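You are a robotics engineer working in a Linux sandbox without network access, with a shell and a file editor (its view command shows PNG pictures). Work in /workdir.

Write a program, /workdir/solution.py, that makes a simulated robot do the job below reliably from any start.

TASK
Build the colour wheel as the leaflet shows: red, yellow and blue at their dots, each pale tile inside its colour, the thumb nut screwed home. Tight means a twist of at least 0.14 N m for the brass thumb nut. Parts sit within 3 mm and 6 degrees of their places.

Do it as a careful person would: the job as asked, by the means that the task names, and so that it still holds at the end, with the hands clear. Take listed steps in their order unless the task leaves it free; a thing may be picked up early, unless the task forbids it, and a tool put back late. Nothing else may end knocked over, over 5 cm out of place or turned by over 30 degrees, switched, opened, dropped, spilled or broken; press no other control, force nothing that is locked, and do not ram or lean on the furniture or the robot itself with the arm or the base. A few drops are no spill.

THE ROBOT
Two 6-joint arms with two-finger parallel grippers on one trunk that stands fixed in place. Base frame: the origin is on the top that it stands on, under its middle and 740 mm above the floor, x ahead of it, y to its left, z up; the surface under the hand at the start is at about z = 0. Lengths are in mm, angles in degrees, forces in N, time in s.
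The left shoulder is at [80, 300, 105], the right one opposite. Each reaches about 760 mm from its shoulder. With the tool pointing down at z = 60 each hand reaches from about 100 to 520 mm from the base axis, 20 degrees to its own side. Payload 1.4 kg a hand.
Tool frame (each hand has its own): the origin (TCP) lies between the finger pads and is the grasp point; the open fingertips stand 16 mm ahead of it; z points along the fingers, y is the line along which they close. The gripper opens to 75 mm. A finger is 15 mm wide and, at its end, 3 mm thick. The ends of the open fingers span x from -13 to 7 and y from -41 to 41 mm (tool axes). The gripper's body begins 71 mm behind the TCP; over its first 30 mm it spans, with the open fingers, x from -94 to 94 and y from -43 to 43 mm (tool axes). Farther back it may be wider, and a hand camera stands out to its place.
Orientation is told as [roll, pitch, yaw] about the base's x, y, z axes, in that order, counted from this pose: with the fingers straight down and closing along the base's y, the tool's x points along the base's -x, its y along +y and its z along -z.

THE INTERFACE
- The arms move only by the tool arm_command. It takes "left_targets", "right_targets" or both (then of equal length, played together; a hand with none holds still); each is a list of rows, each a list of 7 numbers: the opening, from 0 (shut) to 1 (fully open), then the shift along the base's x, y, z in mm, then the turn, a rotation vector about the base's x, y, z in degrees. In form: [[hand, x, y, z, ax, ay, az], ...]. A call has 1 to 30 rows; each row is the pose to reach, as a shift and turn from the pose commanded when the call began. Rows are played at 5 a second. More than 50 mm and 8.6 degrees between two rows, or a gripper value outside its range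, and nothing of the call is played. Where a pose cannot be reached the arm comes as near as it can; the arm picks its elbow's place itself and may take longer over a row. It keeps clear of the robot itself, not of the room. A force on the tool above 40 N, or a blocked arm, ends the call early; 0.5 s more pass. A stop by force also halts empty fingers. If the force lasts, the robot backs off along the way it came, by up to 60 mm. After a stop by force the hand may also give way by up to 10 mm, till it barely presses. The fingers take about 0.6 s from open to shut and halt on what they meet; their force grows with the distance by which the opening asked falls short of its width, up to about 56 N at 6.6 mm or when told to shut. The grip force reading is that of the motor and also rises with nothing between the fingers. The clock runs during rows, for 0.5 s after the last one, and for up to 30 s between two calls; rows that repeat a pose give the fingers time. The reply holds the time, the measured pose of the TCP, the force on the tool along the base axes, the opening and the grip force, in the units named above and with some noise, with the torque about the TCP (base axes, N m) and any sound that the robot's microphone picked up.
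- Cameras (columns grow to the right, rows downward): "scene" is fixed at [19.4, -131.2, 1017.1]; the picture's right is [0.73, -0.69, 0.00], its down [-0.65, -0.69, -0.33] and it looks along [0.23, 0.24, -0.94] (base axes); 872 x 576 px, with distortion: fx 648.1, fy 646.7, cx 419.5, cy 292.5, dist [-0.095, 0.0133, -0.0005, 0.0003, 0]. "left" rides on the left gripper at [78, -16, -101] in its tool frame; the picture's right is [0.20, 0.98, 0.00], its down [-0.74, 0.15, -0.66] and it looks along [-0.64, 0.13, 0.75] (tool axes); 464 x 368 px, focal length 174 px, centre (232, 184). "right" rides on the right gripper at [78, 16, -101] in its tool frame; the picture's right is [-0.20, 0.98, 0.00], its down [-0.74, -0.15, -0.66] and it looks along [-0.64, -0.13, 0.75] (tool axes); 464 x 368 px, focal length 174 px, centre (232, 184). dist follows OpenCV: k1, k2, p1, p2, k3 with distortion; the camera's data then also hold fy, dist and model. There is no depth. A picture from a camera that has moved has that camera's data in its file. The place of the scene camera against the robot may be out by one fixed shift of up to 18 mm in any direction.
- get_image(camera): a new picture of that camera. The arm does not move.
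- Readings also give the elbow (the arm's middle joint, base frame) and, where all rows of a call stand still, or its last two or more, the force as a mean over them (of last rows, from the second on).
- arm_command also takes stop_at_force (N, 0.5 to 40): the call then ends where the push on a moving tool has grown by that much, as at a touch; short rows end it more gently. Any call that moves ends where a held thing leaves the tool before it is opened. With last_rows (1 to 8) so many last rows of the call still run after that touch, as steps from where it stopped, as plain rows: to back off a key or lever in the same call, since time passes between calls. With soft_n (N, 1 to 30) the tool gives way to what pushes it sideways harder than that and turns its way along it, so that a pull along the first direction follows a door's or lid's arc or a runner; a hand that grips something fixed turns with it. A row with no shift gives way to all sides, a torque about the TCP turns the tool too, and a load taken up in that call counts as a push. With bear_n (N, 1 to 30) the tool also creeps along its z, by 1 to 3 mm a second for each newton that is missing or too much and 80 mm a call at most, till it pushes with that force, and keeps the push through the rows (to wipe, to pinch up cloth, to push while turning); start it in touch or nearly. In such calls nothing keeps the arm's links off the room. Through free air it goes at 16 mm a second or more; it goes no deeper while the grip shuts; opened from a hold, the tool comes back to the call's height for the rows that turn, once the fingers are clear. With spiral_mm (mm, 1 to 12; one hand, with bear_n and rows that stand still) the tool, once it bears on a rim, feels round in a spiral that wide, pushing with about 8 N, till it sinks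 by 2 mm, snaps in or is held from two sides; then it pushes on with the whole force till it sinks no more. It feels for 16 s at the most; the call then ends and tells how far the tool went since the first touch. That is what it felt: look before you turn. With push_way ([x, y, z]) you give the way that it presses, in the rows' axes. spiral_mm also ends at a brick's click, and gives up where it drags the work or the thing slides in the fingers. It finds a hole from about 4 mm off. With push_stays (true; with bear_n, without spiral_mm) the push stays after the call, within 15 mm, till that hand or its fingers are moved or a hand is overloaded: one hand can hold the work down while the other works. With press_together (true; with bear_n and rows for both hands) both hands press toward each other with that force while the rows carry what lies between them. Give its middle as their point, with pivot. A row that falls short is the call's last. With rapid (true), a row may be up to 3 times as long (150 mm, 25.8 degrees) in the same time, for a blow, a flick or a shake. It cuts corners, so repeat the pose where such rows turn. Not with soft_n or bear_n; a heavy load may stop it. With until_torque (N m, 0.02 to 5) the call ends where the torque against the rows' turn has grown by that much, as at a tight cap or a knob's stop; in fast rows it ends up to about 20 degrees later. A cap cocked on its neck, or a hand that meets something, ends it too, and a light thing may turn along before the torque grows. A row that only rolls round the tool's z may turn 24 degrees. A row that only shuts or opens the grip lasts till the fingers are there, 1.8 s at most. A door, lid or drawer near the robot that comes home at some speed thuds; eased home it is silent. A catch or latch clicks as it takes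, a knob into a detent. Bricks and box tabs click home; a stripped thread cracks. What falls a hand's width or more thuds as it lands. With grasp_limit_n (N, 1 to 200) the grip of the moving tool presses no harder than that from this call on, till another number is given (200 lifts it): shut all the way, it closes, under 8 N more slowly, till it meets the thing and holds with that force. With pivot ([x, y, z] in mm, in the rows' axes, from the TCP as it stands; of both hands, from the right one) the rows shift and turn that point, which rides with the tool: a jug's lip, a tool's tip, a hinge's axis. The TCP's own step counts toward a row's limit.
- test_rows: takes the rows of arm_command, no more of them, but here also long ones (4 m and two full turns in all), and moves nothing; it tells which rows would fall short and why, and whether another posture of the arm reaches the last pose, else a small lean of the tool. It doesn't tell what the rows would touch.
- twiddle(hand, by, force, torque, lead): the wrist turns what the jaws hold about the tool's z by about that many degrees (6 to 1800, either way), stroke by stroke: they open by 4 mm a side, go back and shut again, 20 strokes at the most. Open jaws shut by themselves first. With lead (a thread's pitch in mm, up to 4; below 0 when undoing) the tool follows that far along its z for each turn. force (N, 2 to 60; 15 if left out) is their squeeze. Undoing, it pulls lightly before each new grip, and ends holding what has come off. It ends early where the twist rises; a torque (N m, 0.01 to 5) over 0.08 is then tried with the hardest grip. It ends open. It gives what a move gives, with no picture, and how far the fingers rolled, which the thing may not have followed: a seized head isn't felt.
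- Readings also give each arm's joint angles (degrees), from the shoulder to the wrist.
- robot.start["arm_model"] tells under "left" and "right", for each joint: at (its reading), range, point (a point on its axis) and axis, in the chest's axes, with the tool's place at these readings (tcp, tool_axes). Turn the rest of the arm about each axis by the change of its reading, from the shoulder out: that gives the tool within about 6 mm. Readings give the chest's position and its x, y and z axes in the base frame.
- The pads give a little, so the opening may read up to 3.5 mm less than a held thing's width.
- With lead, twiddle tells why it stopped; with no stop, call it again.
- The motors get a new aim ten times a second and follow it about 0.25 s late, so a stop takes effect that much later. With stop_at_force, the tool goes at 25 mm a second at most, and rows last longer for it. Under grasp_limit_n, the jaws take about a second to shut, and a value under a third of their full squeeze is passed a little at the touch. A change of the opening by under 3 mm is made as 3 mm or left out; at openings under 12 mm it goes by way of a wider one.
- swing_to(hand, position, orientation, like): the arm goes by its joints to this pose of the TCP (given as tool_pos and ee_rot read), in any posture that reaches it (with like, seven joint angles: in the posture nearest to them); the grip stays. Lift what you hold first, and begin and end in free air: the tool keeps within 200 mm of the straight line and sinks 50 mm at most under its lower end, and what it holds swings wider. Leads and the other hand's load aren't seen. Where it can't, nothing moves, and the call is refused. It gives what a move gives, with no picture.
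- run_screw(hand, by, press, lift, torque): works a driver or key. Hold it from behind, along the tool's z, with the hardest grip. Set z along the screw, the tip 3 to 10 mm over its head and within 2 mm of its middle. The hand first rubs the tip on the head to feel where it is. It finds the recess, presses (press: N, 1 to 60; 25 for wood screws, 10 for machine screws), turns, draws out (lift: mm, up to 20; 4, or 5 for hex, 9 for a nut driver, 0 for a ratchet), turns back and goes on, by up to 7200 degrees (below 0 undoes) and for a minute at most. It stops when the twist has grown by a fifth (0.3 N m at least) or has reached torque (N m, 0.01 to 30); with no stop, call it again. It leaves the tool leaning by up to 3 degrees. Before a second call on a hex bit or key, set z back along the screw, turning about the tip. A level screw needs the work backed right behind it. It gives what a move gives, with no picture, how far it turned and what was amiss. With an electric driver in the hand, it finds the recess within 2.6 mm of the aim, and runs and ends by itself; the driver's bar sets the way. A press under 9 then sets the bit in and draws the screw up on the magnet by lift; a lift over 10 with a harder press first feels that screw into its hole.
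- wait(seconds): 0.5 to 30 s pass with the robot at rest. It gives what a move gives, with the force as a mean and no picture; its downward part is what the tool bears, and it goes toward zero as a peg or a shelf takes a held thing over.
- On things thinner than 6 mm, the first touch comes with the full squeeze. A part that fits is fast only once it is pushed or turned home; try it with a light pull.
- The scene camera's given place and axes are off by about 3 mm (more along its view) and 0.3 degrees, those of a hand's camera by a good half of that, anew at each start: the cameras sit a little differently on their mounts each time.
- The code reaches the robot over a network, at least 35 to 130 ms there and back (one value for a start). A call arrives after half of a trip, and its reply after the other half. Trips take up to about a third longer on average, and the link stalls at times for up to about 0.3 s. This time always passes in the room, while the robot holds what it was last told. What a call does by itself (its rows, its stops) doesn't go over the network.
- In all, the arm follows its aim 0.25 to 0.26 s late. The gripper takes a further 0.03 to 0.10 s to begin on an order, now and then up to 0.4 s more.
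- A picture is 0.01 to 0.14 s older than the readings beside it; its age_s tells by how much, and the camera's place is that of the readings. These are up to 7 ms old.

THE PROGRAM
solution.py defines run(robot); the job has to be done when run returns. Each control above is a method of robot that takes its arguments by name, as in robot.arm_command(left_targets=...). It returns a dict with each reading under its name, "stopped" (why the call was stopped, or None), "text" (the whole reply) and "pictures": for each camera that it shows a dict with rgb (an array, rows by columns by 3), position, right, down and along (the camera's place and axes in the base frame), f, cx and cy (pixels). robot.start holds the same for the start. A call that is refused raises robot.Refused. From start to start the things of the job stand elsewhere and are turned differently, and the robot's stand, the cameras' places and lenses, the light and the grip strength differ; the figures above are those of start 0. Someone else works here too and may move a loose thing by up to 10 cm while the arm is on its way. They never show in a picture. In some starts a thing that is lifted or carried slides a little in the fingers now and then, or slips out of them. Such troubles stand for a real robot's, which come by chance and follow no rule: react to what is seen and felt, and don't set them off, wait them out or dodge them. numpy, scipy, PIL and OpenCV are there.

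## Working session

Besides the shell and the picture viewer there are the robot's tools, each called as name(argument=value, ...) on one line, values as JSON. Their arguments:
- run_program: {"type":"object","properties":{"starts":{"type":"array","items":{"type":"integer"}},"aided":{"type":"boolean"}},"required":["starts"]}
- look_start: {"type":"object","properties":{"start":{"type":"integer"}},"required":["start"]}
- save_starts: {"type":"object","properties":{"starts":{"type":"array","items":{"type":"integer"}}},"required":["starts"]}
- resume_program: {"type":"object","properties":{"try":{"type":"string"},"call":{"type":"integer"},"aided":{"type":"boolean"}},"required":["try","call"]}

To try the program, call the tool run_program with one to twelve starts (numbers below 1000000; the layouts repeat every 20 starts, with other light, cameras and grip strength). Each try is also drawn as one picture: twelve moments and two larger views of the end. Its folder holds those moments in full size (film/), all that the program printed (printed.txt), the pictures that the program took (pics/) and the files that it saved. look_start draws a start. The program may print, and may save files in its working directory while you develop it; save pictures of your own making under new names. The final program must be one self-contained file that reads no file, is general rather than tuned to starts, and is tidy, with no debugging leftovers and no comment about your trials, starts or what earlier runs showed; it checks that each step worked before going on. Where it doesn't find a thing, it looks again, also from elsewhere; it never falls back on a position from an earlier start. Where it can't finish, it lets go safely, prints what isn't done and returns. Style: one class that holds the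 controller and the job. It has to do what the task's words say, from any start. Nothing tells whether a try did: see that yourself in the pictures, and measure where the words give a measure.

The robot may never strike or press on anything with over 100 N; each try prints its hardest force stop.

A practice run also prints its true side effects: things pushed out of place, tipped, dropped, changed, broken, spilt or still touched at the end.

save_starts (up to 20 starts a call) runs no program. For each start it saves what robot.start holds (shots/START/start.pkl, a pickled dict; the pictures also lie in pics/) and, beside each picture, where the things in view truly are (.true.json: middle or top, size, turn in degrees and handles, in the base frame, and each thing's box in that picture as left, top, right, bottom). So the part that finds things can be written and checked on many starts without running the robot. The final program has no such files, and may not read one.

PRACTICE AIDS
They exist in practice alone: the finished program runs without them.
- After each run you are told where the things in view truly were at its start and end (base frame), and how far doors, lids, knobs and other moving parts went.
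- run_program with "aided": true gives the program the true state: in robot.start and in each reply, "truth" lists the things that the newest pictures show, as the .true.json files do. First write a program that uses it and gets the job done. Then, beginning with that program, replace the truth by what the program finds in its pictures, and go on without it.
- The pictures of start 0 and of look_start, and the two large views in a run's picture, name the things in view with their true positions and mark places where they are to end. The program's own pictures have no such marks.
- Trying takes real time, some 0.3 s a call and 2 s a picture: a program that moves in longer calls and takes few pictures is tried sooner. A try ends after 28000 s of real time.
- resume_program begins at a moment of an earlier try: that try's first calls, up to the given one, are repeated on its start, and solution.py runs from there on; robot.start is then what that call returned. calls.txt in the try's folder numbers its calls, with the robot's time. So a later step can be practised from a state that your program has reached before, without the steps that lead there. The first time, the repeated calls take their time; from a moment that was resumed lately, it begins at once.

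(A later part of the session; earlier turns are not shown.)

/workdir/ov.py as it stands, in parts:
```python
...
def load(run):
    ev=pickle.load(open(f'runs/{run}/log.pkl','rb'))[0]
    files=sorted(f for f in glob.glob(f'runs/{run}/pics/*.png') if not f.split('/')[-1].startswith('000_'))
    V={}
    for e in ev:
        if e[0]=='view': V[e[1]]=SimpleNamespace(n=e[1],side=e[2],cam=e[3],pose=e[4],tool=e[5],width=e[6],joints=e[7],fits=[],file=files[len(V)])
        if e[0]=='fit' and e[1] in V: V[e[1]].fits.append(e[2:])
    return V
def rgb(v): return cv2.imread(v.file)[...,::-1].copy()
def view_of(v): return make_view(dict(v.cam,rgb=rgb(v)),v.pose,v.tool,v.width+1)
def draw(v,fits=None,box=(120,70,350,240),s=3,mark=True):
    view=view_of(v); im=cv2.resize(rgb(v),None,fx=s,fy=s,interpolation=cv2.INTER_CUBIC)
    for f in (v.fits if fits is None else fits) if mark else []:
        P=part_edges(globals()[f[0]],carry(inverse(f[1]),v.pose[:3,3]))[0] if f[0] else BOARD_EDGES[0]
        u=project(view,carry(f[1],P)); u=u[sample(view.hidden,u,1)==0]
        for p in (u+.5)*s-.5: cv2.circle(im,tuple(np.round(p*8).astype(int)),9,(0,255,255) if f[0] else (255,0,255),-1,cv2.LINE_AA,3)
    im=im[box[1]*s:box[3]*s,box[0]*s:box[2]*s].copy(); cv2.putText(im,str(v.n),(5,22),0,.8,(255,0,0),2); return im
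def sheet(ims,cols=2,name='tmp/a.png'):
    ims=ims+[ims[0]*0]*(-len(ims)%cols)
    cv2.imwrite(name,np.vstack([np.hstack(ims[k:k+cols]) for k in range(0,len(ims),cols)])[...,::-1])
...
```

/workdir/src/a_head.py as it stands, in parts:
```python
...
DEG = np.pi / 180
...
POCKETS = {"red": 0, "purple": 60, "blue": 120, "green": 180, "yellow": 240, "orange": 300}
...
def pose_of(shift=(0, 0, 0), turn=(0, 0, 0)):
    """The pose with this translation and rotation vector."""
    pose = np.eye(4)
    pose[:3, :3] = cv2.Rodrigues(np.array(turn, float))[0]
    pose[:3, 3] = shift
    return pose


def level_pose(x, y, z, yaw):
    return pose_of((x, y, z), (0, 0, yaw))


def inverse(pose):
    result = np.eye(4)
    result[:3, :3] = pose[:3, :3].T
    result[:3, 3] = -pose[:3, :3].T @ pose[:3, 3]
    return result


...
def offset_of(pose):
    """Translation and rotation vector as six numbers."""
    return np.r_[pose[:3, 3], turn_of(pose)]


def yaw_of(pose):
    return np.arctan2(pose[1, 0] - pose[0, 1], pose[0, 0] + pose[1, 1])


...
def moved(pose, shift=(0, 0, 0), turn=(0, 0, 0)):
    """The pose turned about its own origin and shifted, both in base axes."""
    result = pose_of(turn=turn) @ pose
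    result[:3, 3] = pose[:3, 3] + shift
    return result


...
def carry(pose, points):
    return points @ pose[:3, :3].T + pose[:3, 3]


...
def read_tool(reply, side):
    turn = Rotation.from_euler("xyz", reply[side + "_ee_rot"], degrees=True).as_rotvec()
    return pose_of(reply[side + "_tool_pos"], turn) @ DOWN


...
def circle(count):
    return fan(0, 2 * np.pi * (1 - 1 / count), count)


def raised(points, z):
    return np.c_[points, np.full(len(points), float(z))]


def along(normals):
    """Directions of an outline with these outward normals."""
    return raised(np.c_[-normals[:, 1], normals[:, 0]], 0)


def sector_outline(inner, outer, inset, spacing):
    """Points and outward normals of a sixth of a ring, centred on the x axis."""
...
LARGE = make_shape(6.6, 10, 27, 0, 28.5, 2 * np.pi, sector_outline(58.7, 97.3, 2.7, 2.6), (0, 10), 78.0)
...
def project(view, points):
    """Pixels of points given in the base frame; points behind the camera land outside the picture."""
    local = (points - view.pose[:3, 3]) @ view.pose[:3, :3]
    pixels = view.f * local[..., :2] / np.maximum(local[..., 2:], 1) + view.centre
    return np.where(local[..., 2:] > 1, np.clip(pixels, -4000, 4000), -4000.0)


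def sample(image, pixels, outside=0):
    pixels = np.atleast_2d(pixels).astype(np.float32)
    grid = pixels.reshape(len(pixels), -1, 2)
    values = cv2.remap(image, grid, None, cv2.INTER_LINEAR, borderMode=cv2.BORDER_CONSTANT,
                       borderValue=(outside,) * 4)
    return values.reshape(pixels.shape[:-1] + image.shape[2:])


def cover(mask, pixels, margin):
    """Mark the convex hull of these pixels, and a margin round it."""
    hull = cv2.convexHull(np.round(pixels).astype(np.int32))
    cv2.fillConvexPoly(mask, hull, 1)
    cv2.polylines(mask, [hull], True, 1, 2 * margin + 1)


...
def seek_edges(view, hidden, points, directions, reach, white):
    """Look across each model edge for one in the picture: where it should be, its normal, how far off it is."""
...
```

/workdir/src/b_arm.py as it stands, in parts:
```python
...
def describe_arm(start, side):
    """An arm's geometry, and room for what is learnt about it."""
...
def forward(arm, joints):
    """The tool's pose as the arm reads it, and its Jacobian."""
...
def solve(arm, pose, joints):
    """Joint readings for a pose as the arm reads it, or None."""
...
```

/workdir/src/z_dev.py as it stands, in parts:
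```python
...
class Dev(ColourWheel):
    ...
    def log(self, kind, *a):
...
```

View /workdir/tmp/a.png

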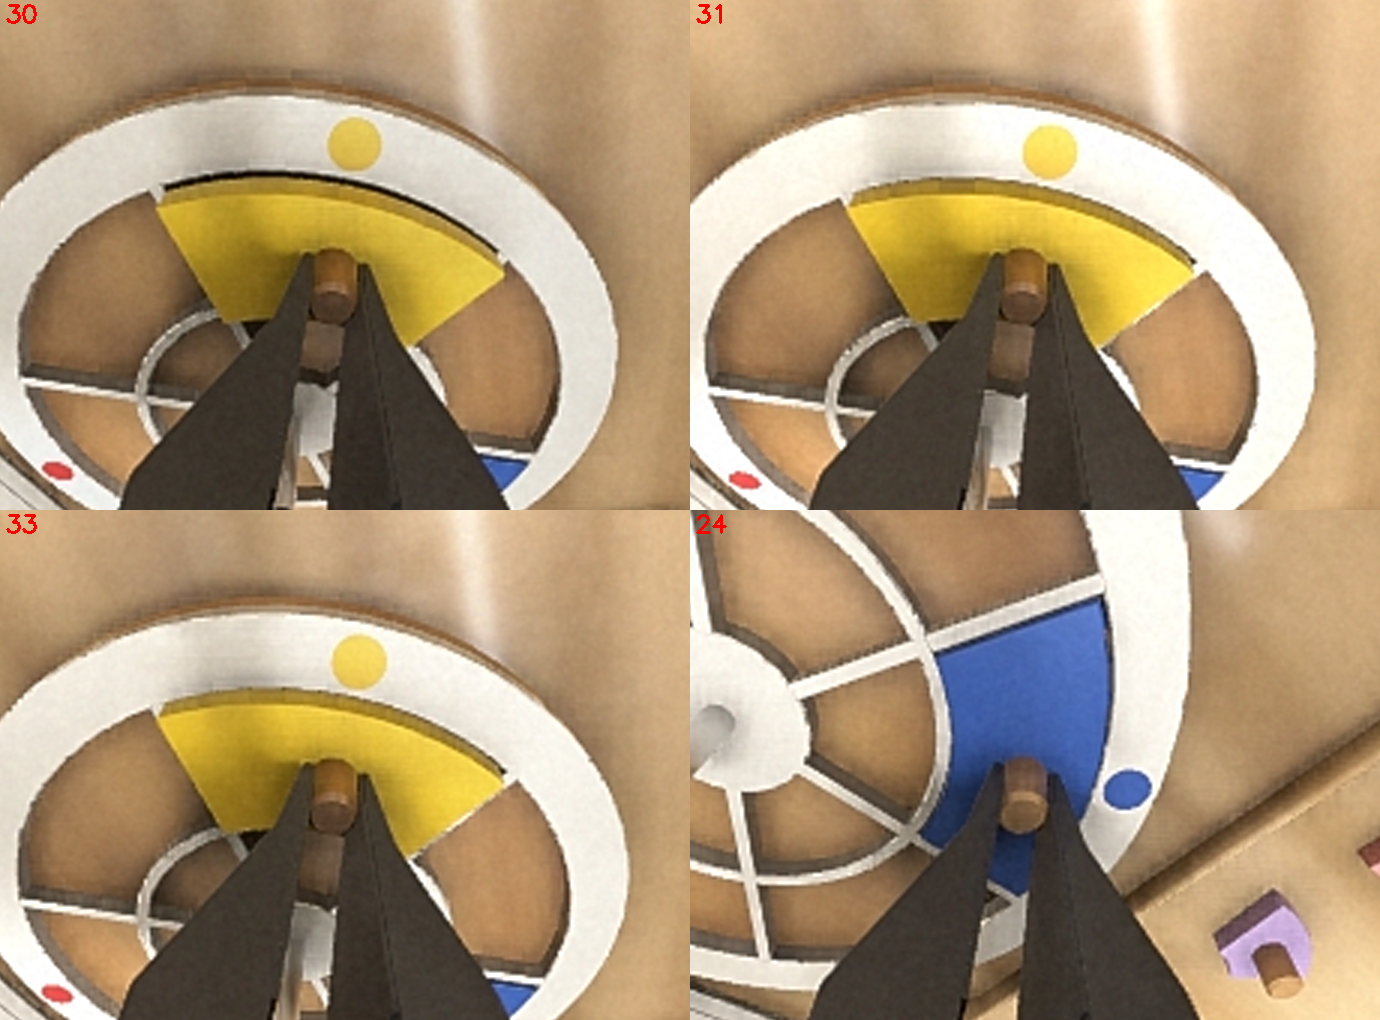

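```bash
cd /workdir && cat > geo2.py <<'E'
from ov import *
from scipy.sparse import lil_matrix
# edge groups with analytic normals
def groups():
    P,N,G=[],[],[]
    def add(p,n,g): P.append(p);N.append(n);G.extend([g]*len(p))
    add(circle(200)*116,circle(200),0)
    for col,ang in POCKETS.items():
        T=level_pose(0,0,0,ang*DEG)[:2,:2].T
        for k,(i,o) in enumerate(((58,98),(22,54))):
            xy,out=sector_outline(i,o,2,2.5); r=np.linalg.norm(xy,axis=1); rad=(xy*out).sum(1)/r
            for g,m in ((1,rad>.9),(2,rad<-.9),(3,abs(rad)<.9)): add(xy[m]@T,-out[m]@T,g+3*k)
        if ang%120==0: add((circle(14)*6.5+(107,0))@T,-circle(14)@T,7)
    return np.vstack(P),np.vstack(N),np.array(G)
P,N,G=groups(); names='outer rimin ringout spokeO ringin hub spokeI dots'.split()
obs=[]
for run in ('006_start0','006_start9','006_start1'):
    V=load(run); nl={'left':0,'right':0}
    for n,v in V.items():
        B=[f for f in v.fits if f[0] is None]
        if not B or (n>14 and not (n in (22,23))): continue
        view=view_of(v)
        for f in v.fits:
            if f[0]: cover(view.hidden,project(view,carry(f[1],np.vstack([raised(LARGE.points,z) for z in (0,10)]))),4)
        pose=B[-1][1]; W=carry(pose,raised(P,0)); u=project(view,W); ok=sample(view.hidden,u,1)==0
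        pts,pix,nrm,off=seek_edges(view,view.hidden,W,along(N)@pose[:3,:3].T,2,True)
        eye=carry(inverse(pose),v.pose[:3,3]); face=((eye[:2]-P)*N).sum(1)/eye[2]
        f=np.isfinite(off); idx=np.where(ok)[0][f]
        obs.append(SimpleNamespace(key=run+v.side,view=view,pose=pose,idx=idx,u=(pix+nrm*off[:,None])[f],n=nrm[f],face=face[idx]))
keys=sorted({o.key for o in obs}); print(len(obs),keys)
def res(x,each=False):
    dr,dz=np.r_[0,x[:7]],np.r_[0,x[7:14]]; out=[]
    for k,o in enumerate(obs):
        d=x[14+2*len(keys)+6*k:][:6]; b=x[14+2*keys.index(o.key):][:2]
        Q=np.c_[P[o.idx]+N[o.idx]*dr[G[o.idx],None],dz[G[o.idx]]]
        u=project(o.view,carry(o.pose@pose_of(d[:3],d[3:]/100),Q))
        out.append(((o.u-u)*o.n).sum(1)-b[0]-b[1]*(o.face>0.05)*(G[o.idx]!=7))
    return out if each else np.concatenate(out)
n=14+2*len(keys)+6*len(obs); S=lil_matrix((sum(len(o.idx) for o in obs),n),dtype=int); r=0
for k,o in enumerate(obs):
    S[r:r+len(o.idx),:14]=1; j=14+2*keys.index(o.key); S[r:r+len(o.idx),j:j+2]=1; j=14+2*len(keys)+6*k; S[r:r+len(o.idx),j:j+6]=1; r+=len(o.idx)
R=least_squares(res,np.zeros(n),jac_sparsity=S,loss='cauchy',f_scale=.3,x_scale='jac',max_nfev=40)
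for i in range(7): print(names[i+1],'grow %.2f dz %.2f'%(R.x[i],R.x[7+i]))
print(R.x[14:14+2*len(keys)].reshape(-1,2)); print(np.median(abs(res(np.zeros(n)))),np.median(abs(R.fun)))
rr=R.fun; g=np.concatenate([G[o.idx] for o in obs]); fc=np.concatenate([o.face for o in obs])
for i in range(8): print(names[i],['%.2f/%.2f'%(np.median(rr[m]),np.median(abs(rr[m]-np.median(rr[m])))) if (m:=(g==i)&(fc>a)&(fc<=b)).sum()>20 else '-' for a,b in ((-9,-.6),(-.6,-.2),(-.2,0),(0,.15),(.15,.3),(.3,.6),(.6,9))])
print(np.array([R.x[14+2*len(keys)+6*k:][:6] for k in range(len(obs))])[:12])
E
time python3 geo2.py
```

```text
30 ['006_start0left', '006_start0right', '006_start1left', '006_start1right', '006_start9left', '006_start9right']
rimin grow -0.19 dz -0.09
ringout grow -0.08 dz 0.05
spokeO grow -0.07 dz 0.09
ringin grow -0.11 dz -0.17
hub grow -0.23 dz -0.03
spokeI grow -0.07 dz 0.08
dots grow 0.04 dz 0.61
[[0.07 0.11]
 [0.12 0.11]
 [0.11 0.1 ]
 [0.34 0.23]
 [0.21 0.15]
 [0.08 0.16]]
0.15944575367746655 0.10517303276847054
outer ['-0.01/0.09', '-0.07/0.09', '-0.05/0.12', '0.08/0.16', '0.03/0.13', '0.00/0.14', '-0.05/0.13']
rimin ['0.03/0.11', '0.01/0.08', '0.03/0.10', '-0.01/0.16', '-0.05/0.15', '-0.06/0.13', '0.01/0.13']
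ringout ['0.02/0.09', '-0.04/0.08', '-0.04/0.13', '0.01/0.16', '0.06/0.19', '-0.00/0.13', '0.02/0.12']
spokeO ['0.01/0.08', '-0.01/0.07', '0.01/0.08', '0.02/0.12', '-0.03/0.08', '-0.01/0.06', '0.08/0.11']
ringin ['0.05/0.06', '-0.00/0.08', '-0.03/0.10', '-0.05/0.18', '0.01/0.17', '-0.04/0.13', '0.01/0.13']
hub ['-0.01/0.09', '0.00/0.09', '-0.01/0.10', '-0.00/0.19', '-0.04/0.19', '0.02/0.17', '-0.02/0.08']
spokeI ['0.01/0.07', '-0.01/0.08', '-0.01/0.11', '0.09/0.15', '-0.02/0.09', '-0.02/0.08', '0.08/0.08']
dots ['0.12/0.13', '0.03/0.15', '-0.07/0.18', '-0.03/0.18', '-0.10/0.16', '0.06/0.15', '0.16/0.18']
[[ 0.03  0.07  0.02 -0.07 -0.02 -0.02]
 [ 0.06 -0.01 -0.05 -0.02 -0.03 -0.  ]
 [-0.02 -0.08 -0.03 -0.02  0.01 -0.03]
 [ 0.16 -0.06 -0.07  0.01  0.    0.04]
 [ 0.04  0.17 -0.09 -0.06  0.09  0.01]
 [ 0.1   0.11 -0.02 -0.01  0.05 -0.03]
 [ 0.15  0.05 -0.07 -0.04 -0.02  0.05]
 [ 0.13  0.14 -0.03  0.02  0.02 -0.05]
 [ 0.03 -0.01  0.02  0.    0.04 -0.02]
 [ 0.02 -0.    0.01 -0.03  0.04 -0.02]
 [ 0.1  -0.01 -0.18 -0.05  0.03 -0.06]
 [-0.03 -0.15 -0.08  0.01 -0.02 -0.05]]
real	0m12.915s
user	0m16.811s
sys	0m0.444s
```

```bash
cd /workdir && python3 - <<'E'
from ov import *
V=load('006_start0')
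sheet([draw(V[n],box=(150,90,300,200),s=5,mark=m) for n in (27,28,21) for m in (False,True)],2)
E
```

```text
(no output)
```

View /workdir/tmp/a.png

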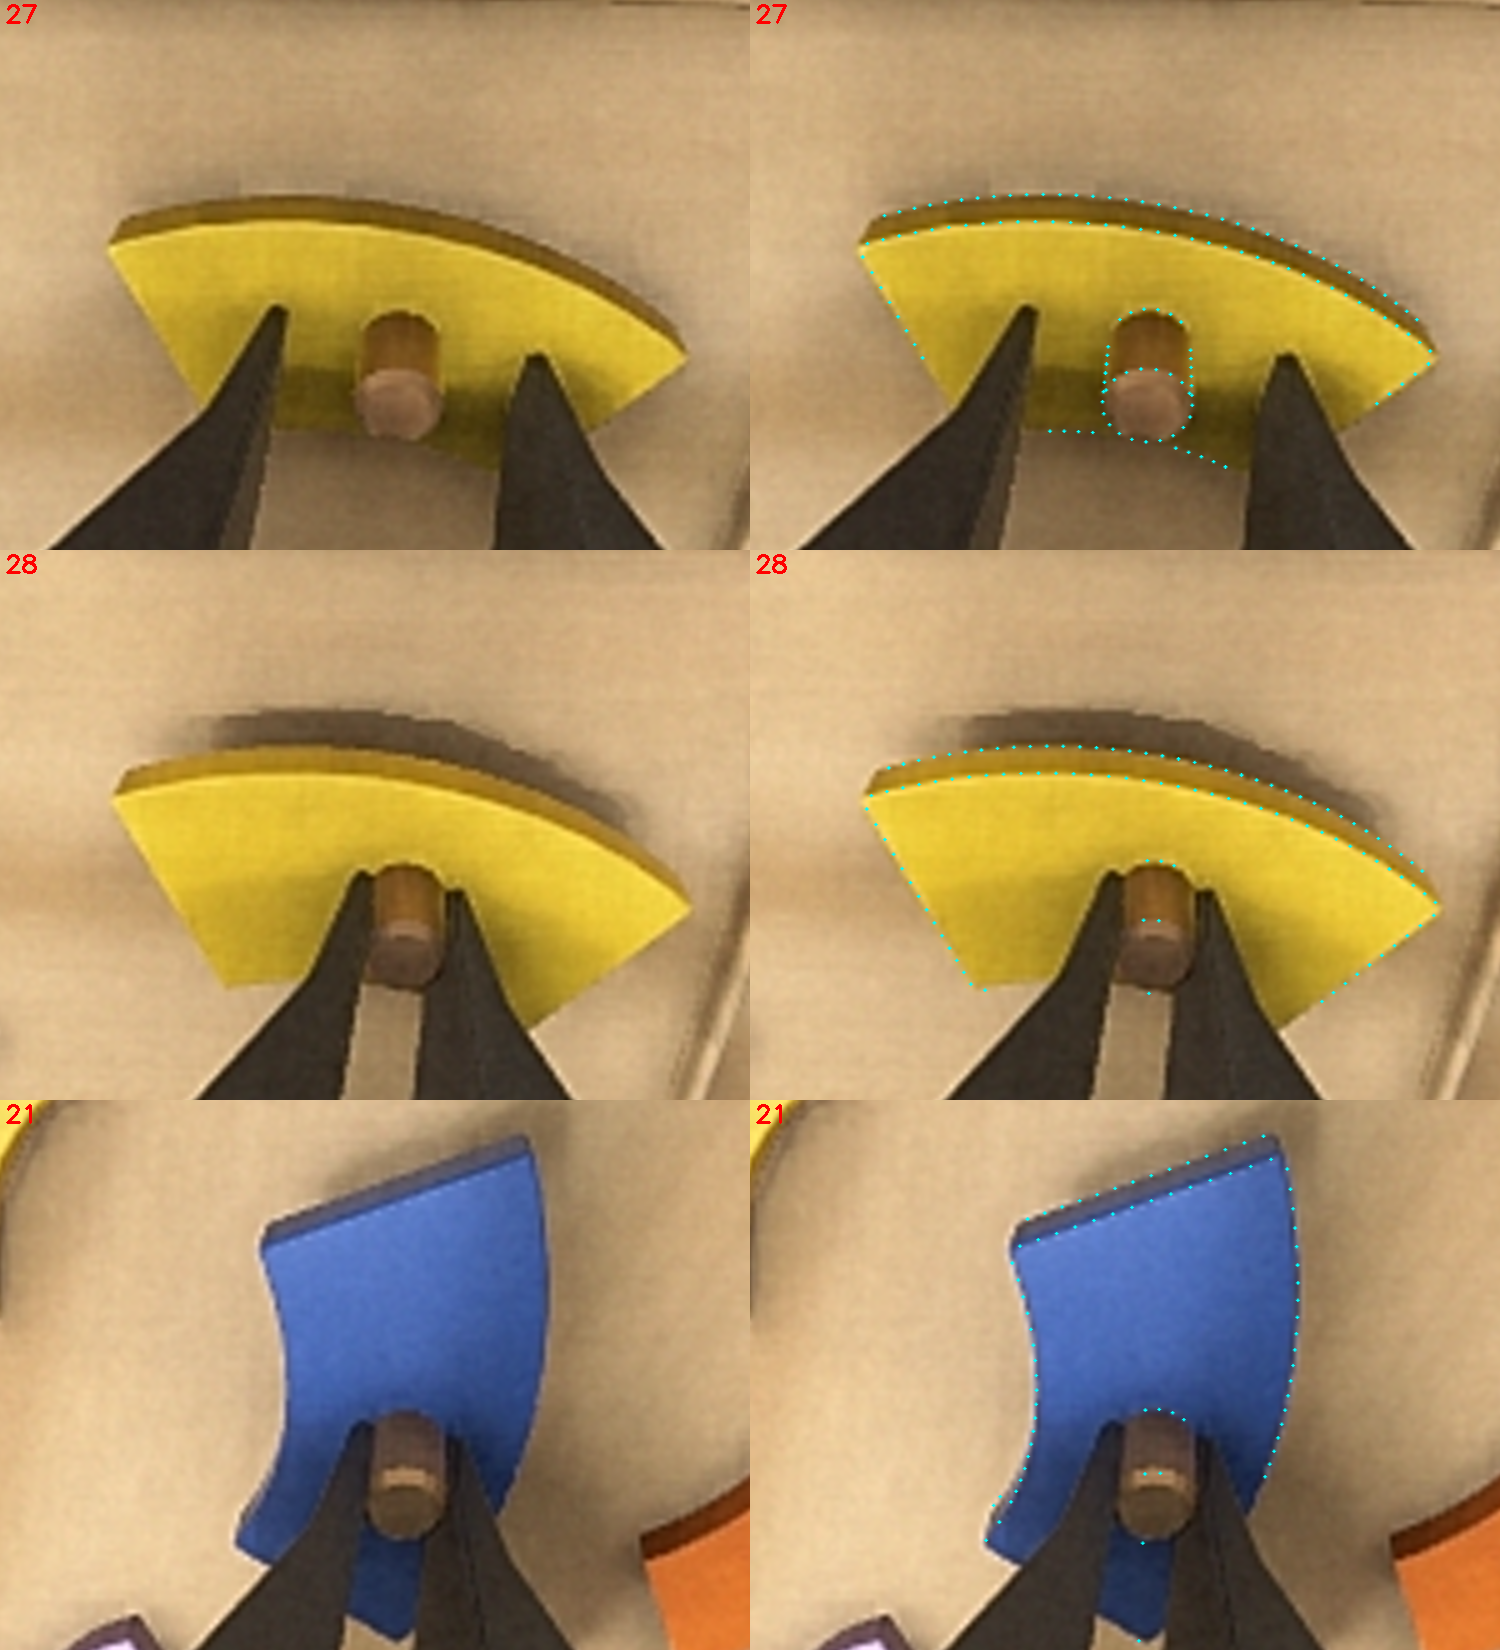

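```bash
cd /workdir && cat > geo3.py <<'E'
from ov import *
# post top, board base and a seated tile's knob, in the board's frame
def warp(view,B,origin,ex,ey,nx,ny,s):
    a,b=np.meshgrid(np.arange(-nx,nx,1/s),np.arange(ny,-ny,-1/s))
    Pt=origin+a[...,None]*ex+b[...,None]*ey
    u=project(view,carry(B,Pt)).astype(np.float32); return u
ims=[];ims2=[]
for run,ns in (('006_start0',(1,2,3,4,5,10,11,12,13,14)),('006_start9',(2,4,5,35,36,45,46,55))):
    V=load(run)
    for n in ns:
        v=V[n]; B=[f for f in v.fits if f[0] is None]
        if not B: continue
        B=B[-1][1]; view=view_of(v); eye=carry(inverse(B),v.pose[:3,3]); d=np.r_[eye[:2],0]/np.hypot(*eye[:2]); t=np.array([-d[1],d[0],0])
        u=warp(view,B,np.array([0,0,28.]),t,np.array([0,0,1.]),10,36,6); im=cv2.remap(rgb(v),u[...,0],u[...,1],cv2.INTER_CUBIC)
        k=eye[2]/np.hypot(*eye[:2])
        for z,c in ((0,(255,0,0)),(47,(0,255,0)),(51,(0,0,255))):
            for a in np.linspace(0,6.28,24):
                p=np.array([4*np.cos(a),4*np.sin(a),z]); lam=(eye@d)/((eye-p)@d); q=eye+lam*(p-eye)
                cv2.circle(im,(int((q@t+10)*6),int((64-q[2])*6)),1,c,-1)
        cv2.putText(im,'%d'%n,(2,14),0,.5,(0,0,0),1); ims.append(im)
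sheet(ims,len(ims)//2+len(ims)%2)
E
python3 geo3.py
```

```text
(no output)
```

View /workdir/tmp/a.png

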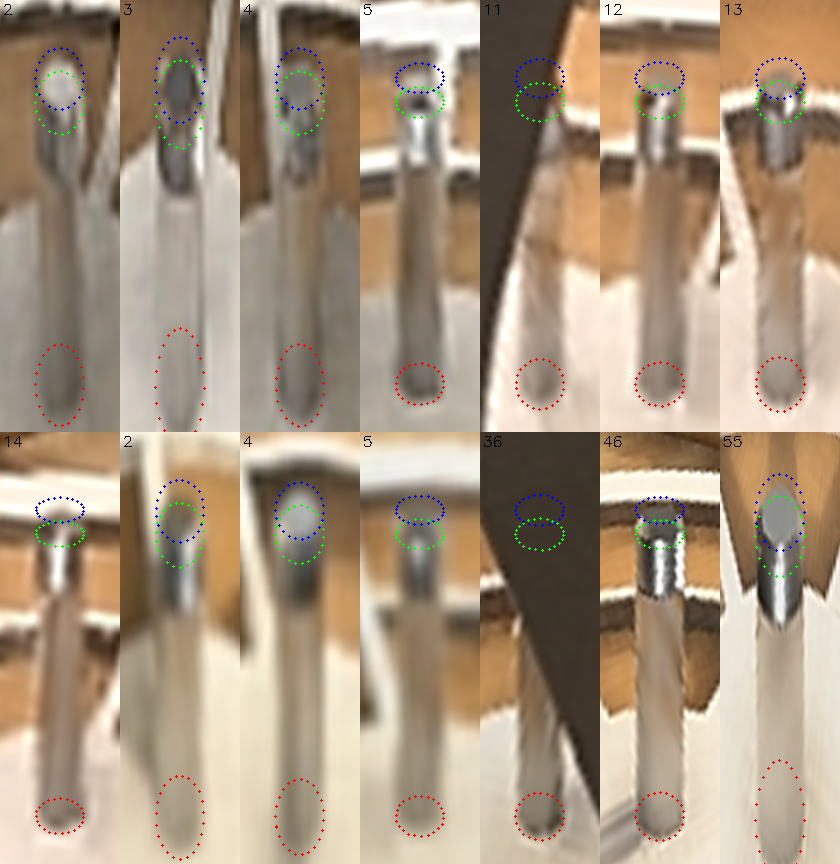

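```bash
cd /workdir && cat > fk2.py <<'E'
from ov import *
def data(run,side,s):
    st=pickle.load(open(f'shots/{s}/start.pkl','rb')); arm=describe_arm(st,side)
    ev=pickle.load(open(f'runs/{run}/log.pkl','rb'))[0]; V=load(run); D=[]; prev=None
    for n,v in V.items():
        B=[f for f in v.fits if f[0] is None]
        if v.side==side and B and B[-1][2]>.8:
            if prev is not None and abs(v.joints-prev).max()<6*DEG: continue
            prev=v.joints; D.append((v.joints,inverse(v.pose)@B[-1][1],n))
    return arm,D
def model(arm,q,x,kind):
    T,J=forward(arm,q); dq=x[:6].copy()
    lever=-J[2]/400
    if 's' in kind: dq[1:4]+=x[13:16]*(lever[1:4]-[.8,.5,0])
    if 'g' in kind: dq+=x[16:22]*(q-np.radians([0,25,85,60,90,0]))
    return moved(forward(arm,q+dq)[0],(0,0,x[12]))@arm.mount@pose_of(x[6:9],x[9:12])
S=[(f'006_start{s}',h,s) for s in (0,1,9) for h in ('left','right')]
for run,h,s in S:
    arm,D=data(run,h,s); print(run,h,len(D))
    for kind in ('','s','g','sg'):
        sp=np.r_[np.array([.6,.6,.6,4,3,2])*DEG,[1.2]*3,[.15*DEG]*3,15,[2*DEG]*3,[.01]*6]
        no=np.array([.7,.7,.3,.1*DEG,.1*DEG,.2*DEG])
        def res(x):
            Bi=inverse(level_pose(x[22],x[23],22,x[24]))
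            return np.concatenate([offset_of(Bi@model(arm,q,x,kind)@b)/no for q,b,n in D]+[x[:22]/sp])
        B0=model(arm,D[0][0],np.zeros(22),'')@D[0][1]
        R=least_squares(res,np.r_[np.zeros(22),B0[:2,3],yaw_of(B0)],x_scale='jac'); x=R.x
        r=R.fun[:-22].reshape(-1,6)*no/[1,1,1,DEG,DEG,DEG]
        print('  %2s cost %5.1f'%(kind,R.cost),'rms',np.sqrt((r**2).mean(0)),'dq',x[:6]/DEG,'m',x[6:9],'tz %.1f'%x[12],x[13:16]/DEG if 's' in kind else '',x[16:22]*100 if 'g' in kind else '')
E
python3 fk2.py | cut -c1-250
```

```text
006_start0 left 6
     cost  14.8 rms [0.59 0.64 0.32 0.09 0.05 0.13] dq [-0.    0.17 -0.03 -3.97  0.5  -1.06] m [0.94 1.45 0.92] tz 5.2  
   s cost  13.4 rms [0.61 0.63 0.25 0.07 0.06 0.13] dq [-0.    0.1  -0.07 -3.88  0.51 -1.1 ] m [0.95 1.31 1.1 ] tz 5.0 [0.35 0.41 0.16] 
   g cost  13.1 rms [0.54 0.66 0.24 0.08 0.06 0.11] dq [ 0.   -0.09  0.02 -3.65  0.5  -1.07] m [0.98 1.51 0.96] tz 3.8  [ 0.19 -0.11 -0.52 -0.69 -0.34 -0.11]
  sg cost  11.9 rms [0.56 0.65 0.16 0.07 0.07 0.11] dq [-0.   -0.02 -0.03 -3.75  0.5  -1.13] m [0.96 1.35 1.13] tz 4.4 [-0.05  0.8   0.02] [ 0.16  0.17 -0.46 -0.47 -0.31 -0.12]
006_start0 right 4
     cost  14.2 rms [0.3  0.96 0.22 0.06 0.1  0.18] dq [-0.   -0.44  0.27 -0.7   0.85 -4.92] m [ 0.09  0.4  -0.53] tz 1.9  
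   s cost  11.4 rms [0.51 0.69 0.16 0.03 0.08 0.18] dq [ 0.   -0.02  0.04 -1.02  0.86 -4.96] m [ 0.08  0.1  -0.1 ] tz 5.1 [1.05 0.45 0.82] 
   g cost  10.1 rms [0.52 0.67 0.2  0.02 0.07 0.08] dq [-0.   -0.06  0.05 -0.69  0.85 -4.92] m [0.17 0.36 0.12] tz 3.7  [ 0.01  0.2   0.44 -0.6  -0.04 -0.3 ]
  sg cost   9.8 rms [0.55 0.62 0.16 0.03 0.07 0.08] dq [ 0.   -0.08  0.01 -0.89  0.86 -4.95] m [0.14 0.33 0.14] tz 4.6 [0.91 0.69 0.27] [ 0.02  0.29  0.1  -0.34 -0.04 -0.3 ]
006_start1 left 7
     cost  28.6 rms [0.71 0.57 0.58 0.1  0.08 0.16] dq [ 0.    0.64  0.04 -1.33  1.77  1.84] m [-0.35  0.56 -0.66] tz 3.7  
   s cost  20.4 rms [0.54 0.65 0.44 0.08 0.07 0.16] dq [ 0.    0.43 -0.33 -0.86  1.79  1.74] m [-0.31  0.22 -0.12] tz 2.1 [0.52 0.84 0.77] 
   g cost  24.3 rms [0.61 0.57 0.52 0.08 0.07 0.16] dq [ 0.    0.13 -0.05 -0.55  1.78  1.75] m [-0.27  0.37 -0.26] tz 0.6  [ 0.28  0.09 -0.67 -1.44 -0.12  0.02]
  sg cost  16.9 rms [0.56 0.59 0.3  0.06 0.08 0.16] dq [-0.    0.29 -0.25 -0.81  1.79  1.62] m [-0.34  0.19 -0.11] tz 2.0 [ 0.05  1.73 -0.08] [ 0.29  0.01 -0.83 -0.93 -0.05  0.  ]
006_start1 right 15
     cost  90.6 rms [0.88 0.97 0.62 0.13 0.09 0.21] dq [-0.    0.14  1.08 -1.14 -0.11 -0.95] m [ 1.23 -0.49 -2.7 ] tz 8.7  
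   s cost  84.8 rms [0.87 0.91 0.6  0.13 0.08 0.2 ] dq [ 0.    0.5   0.55 -0.96 -0.11 -0.88] m [ 1.28 -0.97 -2.44] tz 9.2 [-0.3   0.23  0.92] 
   g cost  83.2 rms [0.82 0.92 0.58 0.13 0.09 0.2 ] dq [ 0.    0.07  0.62 -0.51 -0.11 -0.9 ] m [ 1.11 -0.87 -2.1 ] tz 7.1  [ 0.98  0.04 -0.08 -0.83  0.94  0.11]
  sg cost  80.2 rms [0.82 0.88 0.58 0.13 0.09 0.2 ] dq [-0.    0.35  0.33 -0.61 -0.12 -0.92] m [ 1.11 -1.13 -2.01] tz 7.7 [-0.92  1.02  0.43] [ 0.94  1.01  0.21 -0.1   0.95  0.11]
006_start9 left 6
     cost  34.8 rms [1.04 0.66 0.65 0.12 0.09 0.17] dq [-0.    0.24  0.69  1.72  1.79 -2.11] m [-0.51  0.6  -1.05] tz 3.6  
   s cost  23.5 rms [0.76 0.74 0.5  0.09 0.07 0.17] dq [ 0.    0.04  0.1   2.28  1.82 -2.26] m [-0.47  0.14 -0.35] tz 1.8 [0.68 0.97 1.1 ] 
   g cost  31.3 rms [0.92 0.67 0.61 0.1  0.09 0.17] dq [ 0.   -0.13  0.53  2.36  1.79 -2.21] m [-0.46  0.39 -0.63] tz 1.2  [ 0.12  0.   -0.56 -1.28 -0.08  0.05]
  sg cost  18.9 rms [0.79 0.62 0.33 0.06 0.09 0.18] dq [-0.    0.02  0.17  2.1   1.81 -2.39] m [-0.53  0.11 -0.36] tz 2.5 [-0.07  2.46  0.66] [ 0.16  0.16 -0.91 -0.4  -0.1   0.02]
006_start9 right 10
     cost  46.1 rms [0.38 0.88 0.49 0.11 0.14 0.13] dq [ 0.    0.29  0.07 -0.92  0.45  0.56] m [-0.29  2.59  3.  ] tz 3.2  
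   s cost  42.8 rms [0.47 0.72 0.5  0.12 0.1  0.13] dq [-0.    0.03  0.12 -0.67  0.46  0.66] m [-0.33  2.4   3.32] tz 2.0 [ 0.26 -0.62  1.45] 
   g cost  34.6 rms [0.41 0.71 0.34 0.08 0.13 0.1 ] dq [ 0.    0.12 -0.44 -0.19  0.48  0.46] m [-0.31  2.7   3.3 ] tz 0.0  [-0.64  0.84  0.71 -0.1  -0.64 -0.16]
  sg cost  30.9 rms [0.48 0.65 0.3  0.09 0.1  0.1 ] dq [-0.    0.09 -0.36 -0.2   0.48  0.53] m [-0.34  2.48  3.4 ] tz 0.1 [ 0.81 -1.39  2.15] [-0.56  0.26  1.    0.53 -0.49 -0.15]
```

```bash
cd /workdir && cat > lag.py <<'E'
from ov import *
def lags(run,s,side):
    st=pickle.load(open(f'shots/{s}/start.pkl','rb')); arm=describe_arm(st,side); C=read_tool(st,side); q=arm.joints; out=[]
    for e in pickle.load(open(f'runs/{run}/log.pkl','rb'))[0]:
        if e[0]!='call' or e[3]!=side or e[2]!='arm_command': continue
        rows=np.array(e[4][side+'_targets']); C=moved(C,rows[-1,1:4],rows[-1,4:]*DEG); qc=solve(arm,C,e[6])
        d=np.diff(rows[:,1:4],axis=0); dith=len(rows)>10 and (d[-6]@d[-7])<0
        out.append((e[1],dith,qc/DEG,(e[6]-qc)/DEG,(qc-q)/DEG,np.array(e[5][side+'_tool_pos'])-C[:3,3],e[5][side+'_force'])); q=qc
    return out
if __name__=='__main__':
    for n,dith,qc,miss,step,dp,F in lags(sys.argv[1],int(sys.argv[2]),sys.argv[3]):
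        if dith: print(n,np.round(qc).astype(int),'miss',miss,'step',step.round(1),dp.round(1))
E
python3 lag.py 006_start9 9 right | head -34; python3 lag.py 006_start1 1 right | head -24;python3 lag.py 006_start0 0 left | head -12
```

```text
76 [ 16  14 110  56  90 -49] miss [ 0.07 -0.02 -0.05 -0.11  0.01  0.13] step [ 0.1  2.6  4.2 -6.4 -0.2  0.7] [0.6 0.6 0.2]
83 [  43   46   57   77   90 -109] miss [ 0.    0.34 -0.07  0.1   0.04 -0.05] step [ 0.7 -2.2  6.  -5.3  2.2  1. ] [-0.2 -0.3 -2.4]
85 [  43   48   52   81   89 -110] miss [ 0.03 -0.41  0.33 -0.17  0.03 -0.06] step [-0.7  2.1 -4.6  3.7 -1.7 -0.9] [-0.2 -0.   1.8]
87 [  42   49   51   82   87 -110] miss [ 0.06 -0.39  0.41 -0.06  0.07 -0.01] step [-0.9  0.8 -0.7  0.4 -2.   0. ] [-0.9 -0.4  1.3]
89 [  42   49   51   82   87 -110] miss [-0.03 -0.4   0.51 -0.37  0.06  0.1 ] step [ 0.4  0.2 -0.2  0.1  0.8 -0.3] [ 0.2 -0.5  1. ]
91 [  42   49   55   78   88 -110] miss [ 0.04 -0.33 -0.09  0.09  0.11 -0.12] step [ 0.1 -0.5  3.7 -3.4  0.2  0.2] [0.3 0.4 3.1]
93 [  42   49   56   78   88 -110] miss [ 0.06 -0.61 -0.22  0.27  0.13  0.01] step [ 0.   0.   0.7 -0.7 -0.   0. ] [0.3 0.5 5.9]
99 [   8   29   88   66   70 -100] miss [ 0.04 -0.26 -0.09 -0.13  0.1  -0.22] step [ 0.1  1.9  4.6 -5.9 -0.2  0.7] [1.5 0.2 2. ]
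107 [ 48  51  47  73 105  60] miss [-0.03 -0.12 -0.05  0.2  -0.21 -0.01] step [ 0.9  0.1  1.7 -1.3  1.4  1.2] [-0.6 -0.2  1.1]
109 [ 48  54  40  78 106  60] miss [ 0.01 -0.54  0.51 -0.24 -0.05 -0.05] step [ 0.   3.2 -6.2  4.3  0.5  0.4] [-0.4 -0.1  2.2]
111 [ 49  54  40  78 107  60] miss [-0.07  0.19  0.22 -0.04 -0.1   0.2 ] step [ 0.2  0.2 -0.2  0.2  0.7  0.3] [-0.3 -0.7 -2.5]
113 [ 49  52  47  73 108  61] miss [-0.08 -0.13  0.4  -0.23 -0.01 -0.04] step [ 0.4 -2.6  7.  -5.5  1.1  0.3] [ 0.2 -0.8 -0.7]
115 [ 49  52  48  72 108  61] miss [-0.06 -0.34  0.16  0.02 -0.    0.01] step [-0.  -0.1  0.8 -0.7 -0.  -0. ] [ 0.2 -0.6  2.1]
121 [ 14  -5 131  55  90  54] miss [-0.19  0.21 -0.07  0.11 -0.09  0.  ] step [ 0.4  3.1  5.  -8.   0.5  0.4] [-0.1 -0.5 -0.3]
129 [ 60  22  94  65  90 -92] miss [-0.08 -0.06  0.29 -0.15 -0.01  0.05] step [-0.1  1.9 -1.2  1.   0.4 -0.7] [-0.1 -1.  -0.9]
131 [ 60  27  88  71  90 -93] miss [ 0.03  0.17  0.02 -0.04  0.1   0.14] step [-0.   5.  -6.8  6.6 -0.3 -1. ] [ 0.  -0.2 -1. ]
133 [ 61  29  88  70  91 -93] miss [ 0.05 -0.63 -0.55  0.74  0.31  0.2 ] step [ 0.8  2.   0.5 -0.9  1.4  0.3] [ 0.7 -0.   6.5]
135 [ 61  28  86  73  91 -93] miss [-0.08  0.17  0.24 -0.14  0.25  0.17] step [-0.  -0.6 -2.1  2.7  0.  -0. ] [ 0.6 -1.4 -1.8]
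137 [ 60  27  87  72  90 -93] miss [-0.05  0.4   0.21 -0.29  0.42  0.22] step [-0.6 -1.5  1.4 -1.3 -1.4 -0.6] [ 1.2 -1.1 -3. ]
139 [ 61  27  87  72  91 -92] miss [-0.16  0.19  0.14 -0.13 -0.09  0.16] step [ 0.5 -0.1 -0.  -0.1  0.7  0.9] [ 0.3 -0.9 -1.8]
141 [ 61  28  87  72  91 -93] miss [-0.   -0.03  0.1  -0.17  0.21  0.22] step [ 0.3  0.9 -0.8  0.8  0.6 -0.4] [ 0.6 -0.2 -0.1]
143 [ 61  29  89  70  91 -93] miss [-0.02 -0.81 -0.25  0.41  0.49  0.28] step [-0.2  0.9  2.1 -2.7 -0.3  0. ] [ 1.5 -0.5  6.4]
145 [ 61  28  87  72  91 -93] miss [-0.05  0.06  0.16 -0.25  0.32  0.23] step [ 0.  -0.6 -2.1  2.7 -0.   0. ] [ 1.1 -0.6 -0.8]
147 [ 61  27  88  72  91 -92] miss [-0.11  0.22  0.12 -0.1   0.33  0.19] step [ 0.2 -0.7  0.8 -0.9  0.2  0.4] [ 1.2 -1.3 -1.5]
149 [ 61  27  88  71  91 -93] miss [-0.    0.    0.27 -0.12  0.5   0.19] step [-0.1 -0.2  0.  -0.1 -0.3 -0.1] [ 0.8 -1.6 -0.7]
151 [ 61  27  87  71  91 -93] miss [-0.07  0.07 -0.04  0.01  0.36  0.11] step [-0.1  0.  -0.1 -0.  -0.3 -0.2] [ 1.3 -0.8  0. ]
153 [ 61  28  90  69  91 -93] miss [-0.08 -0.73 -0.22  0.36  0.46  0.15] step [-0.1  0.8  2.  -2.6 -0.1 -0.2] [ 1.7 -0.6  5.8]
155 [ 61  27  87  72  91 -93] miss [-0.06  0.2   0.07  0.04  0.5   0.18] step [ 0.  -0.6 -2.1  2.7 -0.   0. ] [ 1.2 -1.6 -1. ]
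157 [ 61  27  88  71  91 -93] miss [-0.14  0.21  0.13 -0.01  0.49  0.11] step [ 0.3 -0.4  0.4 -0.4  0.5  0.4] [ 1.5 -2.  -1.4]
159 [ 61  27  88  71  91 -93] miss [-0.14  0.09  0.3  -0.16  0.54  0.15] step [-0.   0.  -0.2  0.2 -0.2 -0.1] [ 1.6 -2.1 -1.3]
161 [ 61  27  88  71  91 -93] miss [-0.05  0.12 -0.14  0.24  0.48  0.17] step [-0.   0.1 -0.2  0.1 -0.2 -0.1] [ 1.2 -1.3  0.3]
163 [ 61  27  88  71  91 -93] miss [ 0.06 -0.27  0.15  0.    0.27  0.14] step [-0.1  0.2  0.1 -0.2  0.  -0.2] [ 0.1 -0.7  1.3]
165 [ 61  29  89  69  91 -93] miss [ 0.02 -1.37 -0.5   0.8   0.43  0.26] step [ 0.1  1.5  1.4 -1.9  0.6 -0. ] [ 1.3 -0.  10.9]
167 [ 61  28  87  72  91 -93] miss [ 0.04 -0.01  0.09  0.05  0.11  0.07] step [-0.  -0.7 -2.   2.7  0.  -0. ] [-0.3 -0.6 -0.2]
80 [  8  12 114  54  90  55] miss [ 0.02 -0.22 -0.35  0.55  0.04 -0.14] step [ 0.2  2.7  4.5 -7.   0.3  0.9] [-0.1 -0.1  2.5]
82 [  8  13 114  53  90  55] miss [ 0.03 -0.58 -0.58  1.07 -0.19 -0.1 ] step [-0.2  0.3  0.4 -0.6 -0.   0.2] [-0.4  0.6  5.4]
84 [  8  13 114  53  90  55] miss [-0.01 -1.1  -0.61  1.36 -0.3  -0.17] step [ 0.   0.3  0.2 -0.5  0.2  0.1] [-0.8  0.6  8.1]
91 [ 34  43  64  73  90 103] miss [-0.03 -0.63  0.48 -0.   -0.08  0.11] step [ 0.8  1.6 -0.5  0.1  1.4 -0.1] [-1.1 -0.8  2.8]
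93 [ 34  42  68  69  91 103] miss [-0.13 -0.45 -0.22  0.96 -0.84  0.33] step [ 0.3 -1.3  3.9 -4.   1.2  0. ] [-2.5 -0.1  4.8]
95 [ 34  42  68  69  91 103] miss [-0.09 -1.03  0.11  0.82 -0.74  0.46] step [-0.   0.1  0.5 -0.6 -0.  -0. ] [-2.7 -0.2  7.7]
101 [ 18  32  86  61  90 -54] miss [-0.12 -0.56 -0.3   0.57  0.04 -0.1 ] step [ 0.3  2.4  3.3 -4.9  0.2  0.2] [ 0.2 -0.9  4.9]
103 [ 18  32  86  62  90 -54] miss [-0.07 -0.73 -0.43  0.59  0.47 -0.05] step [ 0.2  0.3 -0.   0.1 -0.   0.2] [ 1.3 -1.5  6.8]
105 [ 18  32  86  62  90 -53] miss [-0.1  -0.87 -0.58  0.64  0.94 -0.01] step [ 0.1  0.2  0.1  0.  -0.4  0.1] [ 2.5 -2.8  8.5]
113 [ 46  50  52  79  96 109] miss [-0.15 -0.57  0.48  0.11 -0.03  0.1 ] step [ 1.7  0.6 -0.1 -0.5  4.5  0.1] [-0.3 -2.   2.4]
115 [ 45  54  44  85  93 107] miss [ 0.08 -0.57  0.44 -0.32 -0.24  0.13] step [-1.2  4.1 -8.4  6.3 -2.4 -2. ] [-0.7  1.2  2.8]
117 [ 44  51  49  82  92 108] miss [-0.05 -0.2   0.44 -0.21 -0.16 -0.13] step [-0.8 -2.9  5.4 -3.3 -1.4  0.9] [-0.6 -0.4 -0.3]
119 [ 45  53  44  86  95 108] miss [-0.08 -0.44  0.18  0.07 -0.14 -0.06] step [ 1.   2.2 -4.7  3.7  2.8  0.4] [-0.2 -0.6  2.8]
121 [ 45  53  45  85  94 110] miss [ 0.04 -0.42 -0.03 -0.02 -0.07 -0.05] step [-0.4 -0.2  1.1 -0.3 -0.9  2.3] [0.  0.8 3.5]
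123 [ 47  52  51  81  99 109] miss [-0.03 -1.94 -0.2  -0.06 -1.09  0.15] step [ 1.8 -1.2  5.2 -4.6  4.9 -1.6] [ 0.2  4.5 16.9]
125 [ 47  52  47  84  99 109] miss [ 0.08 -0.39 -0.26 -0.28 -0.58  0.41] step [-0.   0.2 -3.3  3.1 -0.  -0. ] [0.3 3.7 4.5]
127 [ 45  51  49  82  95 107] miss [ 0.12 -0.21  0.39 -0.91 -1.    0.47] step [-1.8 -1.1  2.  -1.4 -3.8 -1.5] [-0.7  4.7  0.5]
129 [ 44  48  53  79  92 107] miss [ 0.25  0.11  1.05 -1.38 -0.65  0.51] step [-1.3 -2.5  3.6 -2.9 -3.3 -0.6] [-1.5  4.  -5. ]
131 [ 44  51  50  81  93 107] miss [-0.1  -0.73 -0.03  0.19 -0.39  0.05] step [ 0.5  2.8 -3.2  2.   1.4  0.1] [-0.1  0.3  6.3]
133 [ 44  51  46  85  93 107] miss [ 0.   -0.47  0.37 -0.15  0.03 -0.02] step [-0.   0.3 -3.6  3.2  0.  -0. ] [-0.2 -0.3  2.1]
135 [ 45  49  51  80  93 108] miss [-0.09 -0.12  0.43  0.08  0.12 -0.16] step [ 0.5 -1.9  4.7 -4.3 -0.4  1. ] [-0.7 -2.1 -1.1]
137 [ 45  46  56  77  94 112] miss [-0.03  0.35  0.15  0.11 -0.28 -0.1 ] step [ 0.8 -3.   4.7 -3.   1.5  4.6] [-1.4 -0.6 -3.4]
139 [ 45  44  62  71  94 112] miss [ 0.01 -0.23  0.08 -0.04 -0.15 -0.72] step [-0.1 -2.2  6.4 -5.9  0.1 -0.3] [-0.9  0.2  1.5]
141 [ 45  44  59  74  94 112] miss [-0.    0.05  0.35 -0.01  0.1  -0.02] step [ 0.  -0.1 -2.7  2.9  0.   0. ] [-0.8 -1.3 -2.1]
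41 [-15  19 105  60  89 -90] miss [ 0.03 -0.24  0.32 -0.27  0.06  0.09] step [-0.2  2.3  4.1 -5.8 -1.  -1. ] [-0.4 -0.1  0.1]
48 [ 16  18 101  65  90  48] miss [ 0.09 -0.03  0.1   0.13  0.17  0.08] step [-0.   1.2  0.4 -0.8 -0.2  0.1] [-1.   0.3 -0.2]
50 [ 15  19 103  63  89  47] miss [ 0.08 -0.39 -0.22  0.39  0.3  -0.01] step [-0.7  1.2  1.6 -2.5 -1.2 -0.4] [0.1 0.5 2.7]
52 [ 15  20 103  62  89  47] miss [ 0.05 -0.72 -0.38  0.74  0.18 -0.13] step [ 0.   0.2  0.4 -0.6 -0.   0. ] [-0.1  0.4  5.2]
58 [-25  10 116  58  89 -34] miss [ 0.08 -0.15  0.05  0.06  0.21 -0.04] step [ 0.1  3.1  4.1 -6.6 -0.1  0.3] [-0.4  0.1  0.6]
65 [34 24 93 65 89 95] miss [-0.1  -0.15  0.4  -0.13  0.03 -0.03] step [ 0.5  0.5  0.8 -1.3  0.6  0.4] [-0.7  1.4 -0.8]
67 [34 25 95 63 89 95] miss [-0.14 -0.74 -0.52  1.18  0.14  0.06] step [-0.1  1.1  1.3 -2.2 -0.4 -0.1] [-0.2  1.7  6.6]
69 [34 24 93 66 89 95] miss [-0.01  0.21  0.02  0.17 -0.01  0.17] step [ 0.  -0.7 -2.   2.7 -0.   0. ] [-0.7  0.5 -1.3]
71 [33 24 95 62 88 95] miss [-0.06 -0.79 -0.21  0.75  0.27  0.14] step [-0.4  0.3  2.6 -3.4 -0.9 -0.8] [-0.2  1.5  5.5]
73 [33 24 93 65 88 95] miss [-0.    0.18  0.05  0.2   0.02 -0.04] step [ 0.  -0.7 -2.   2.7 -0.   0. ] [-1.   0.8 -1.3]
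75 [33 23 94 65 88 95] miss [ 0.02  0.32  0.03  0.16  0.08 -0.03] step [-0.2 -0.2  0.2 -0.2 -0.1  0. ] [-0.9  0.7 -2.1]
77 [33 24 93 65 88 95] miss [0.1  0.23 0.12 0.17 0.13 0.17] step [ 0.   0.1 -0.2  0.3  0.2  0.4] [-1.4  0.6 -2. ]
```

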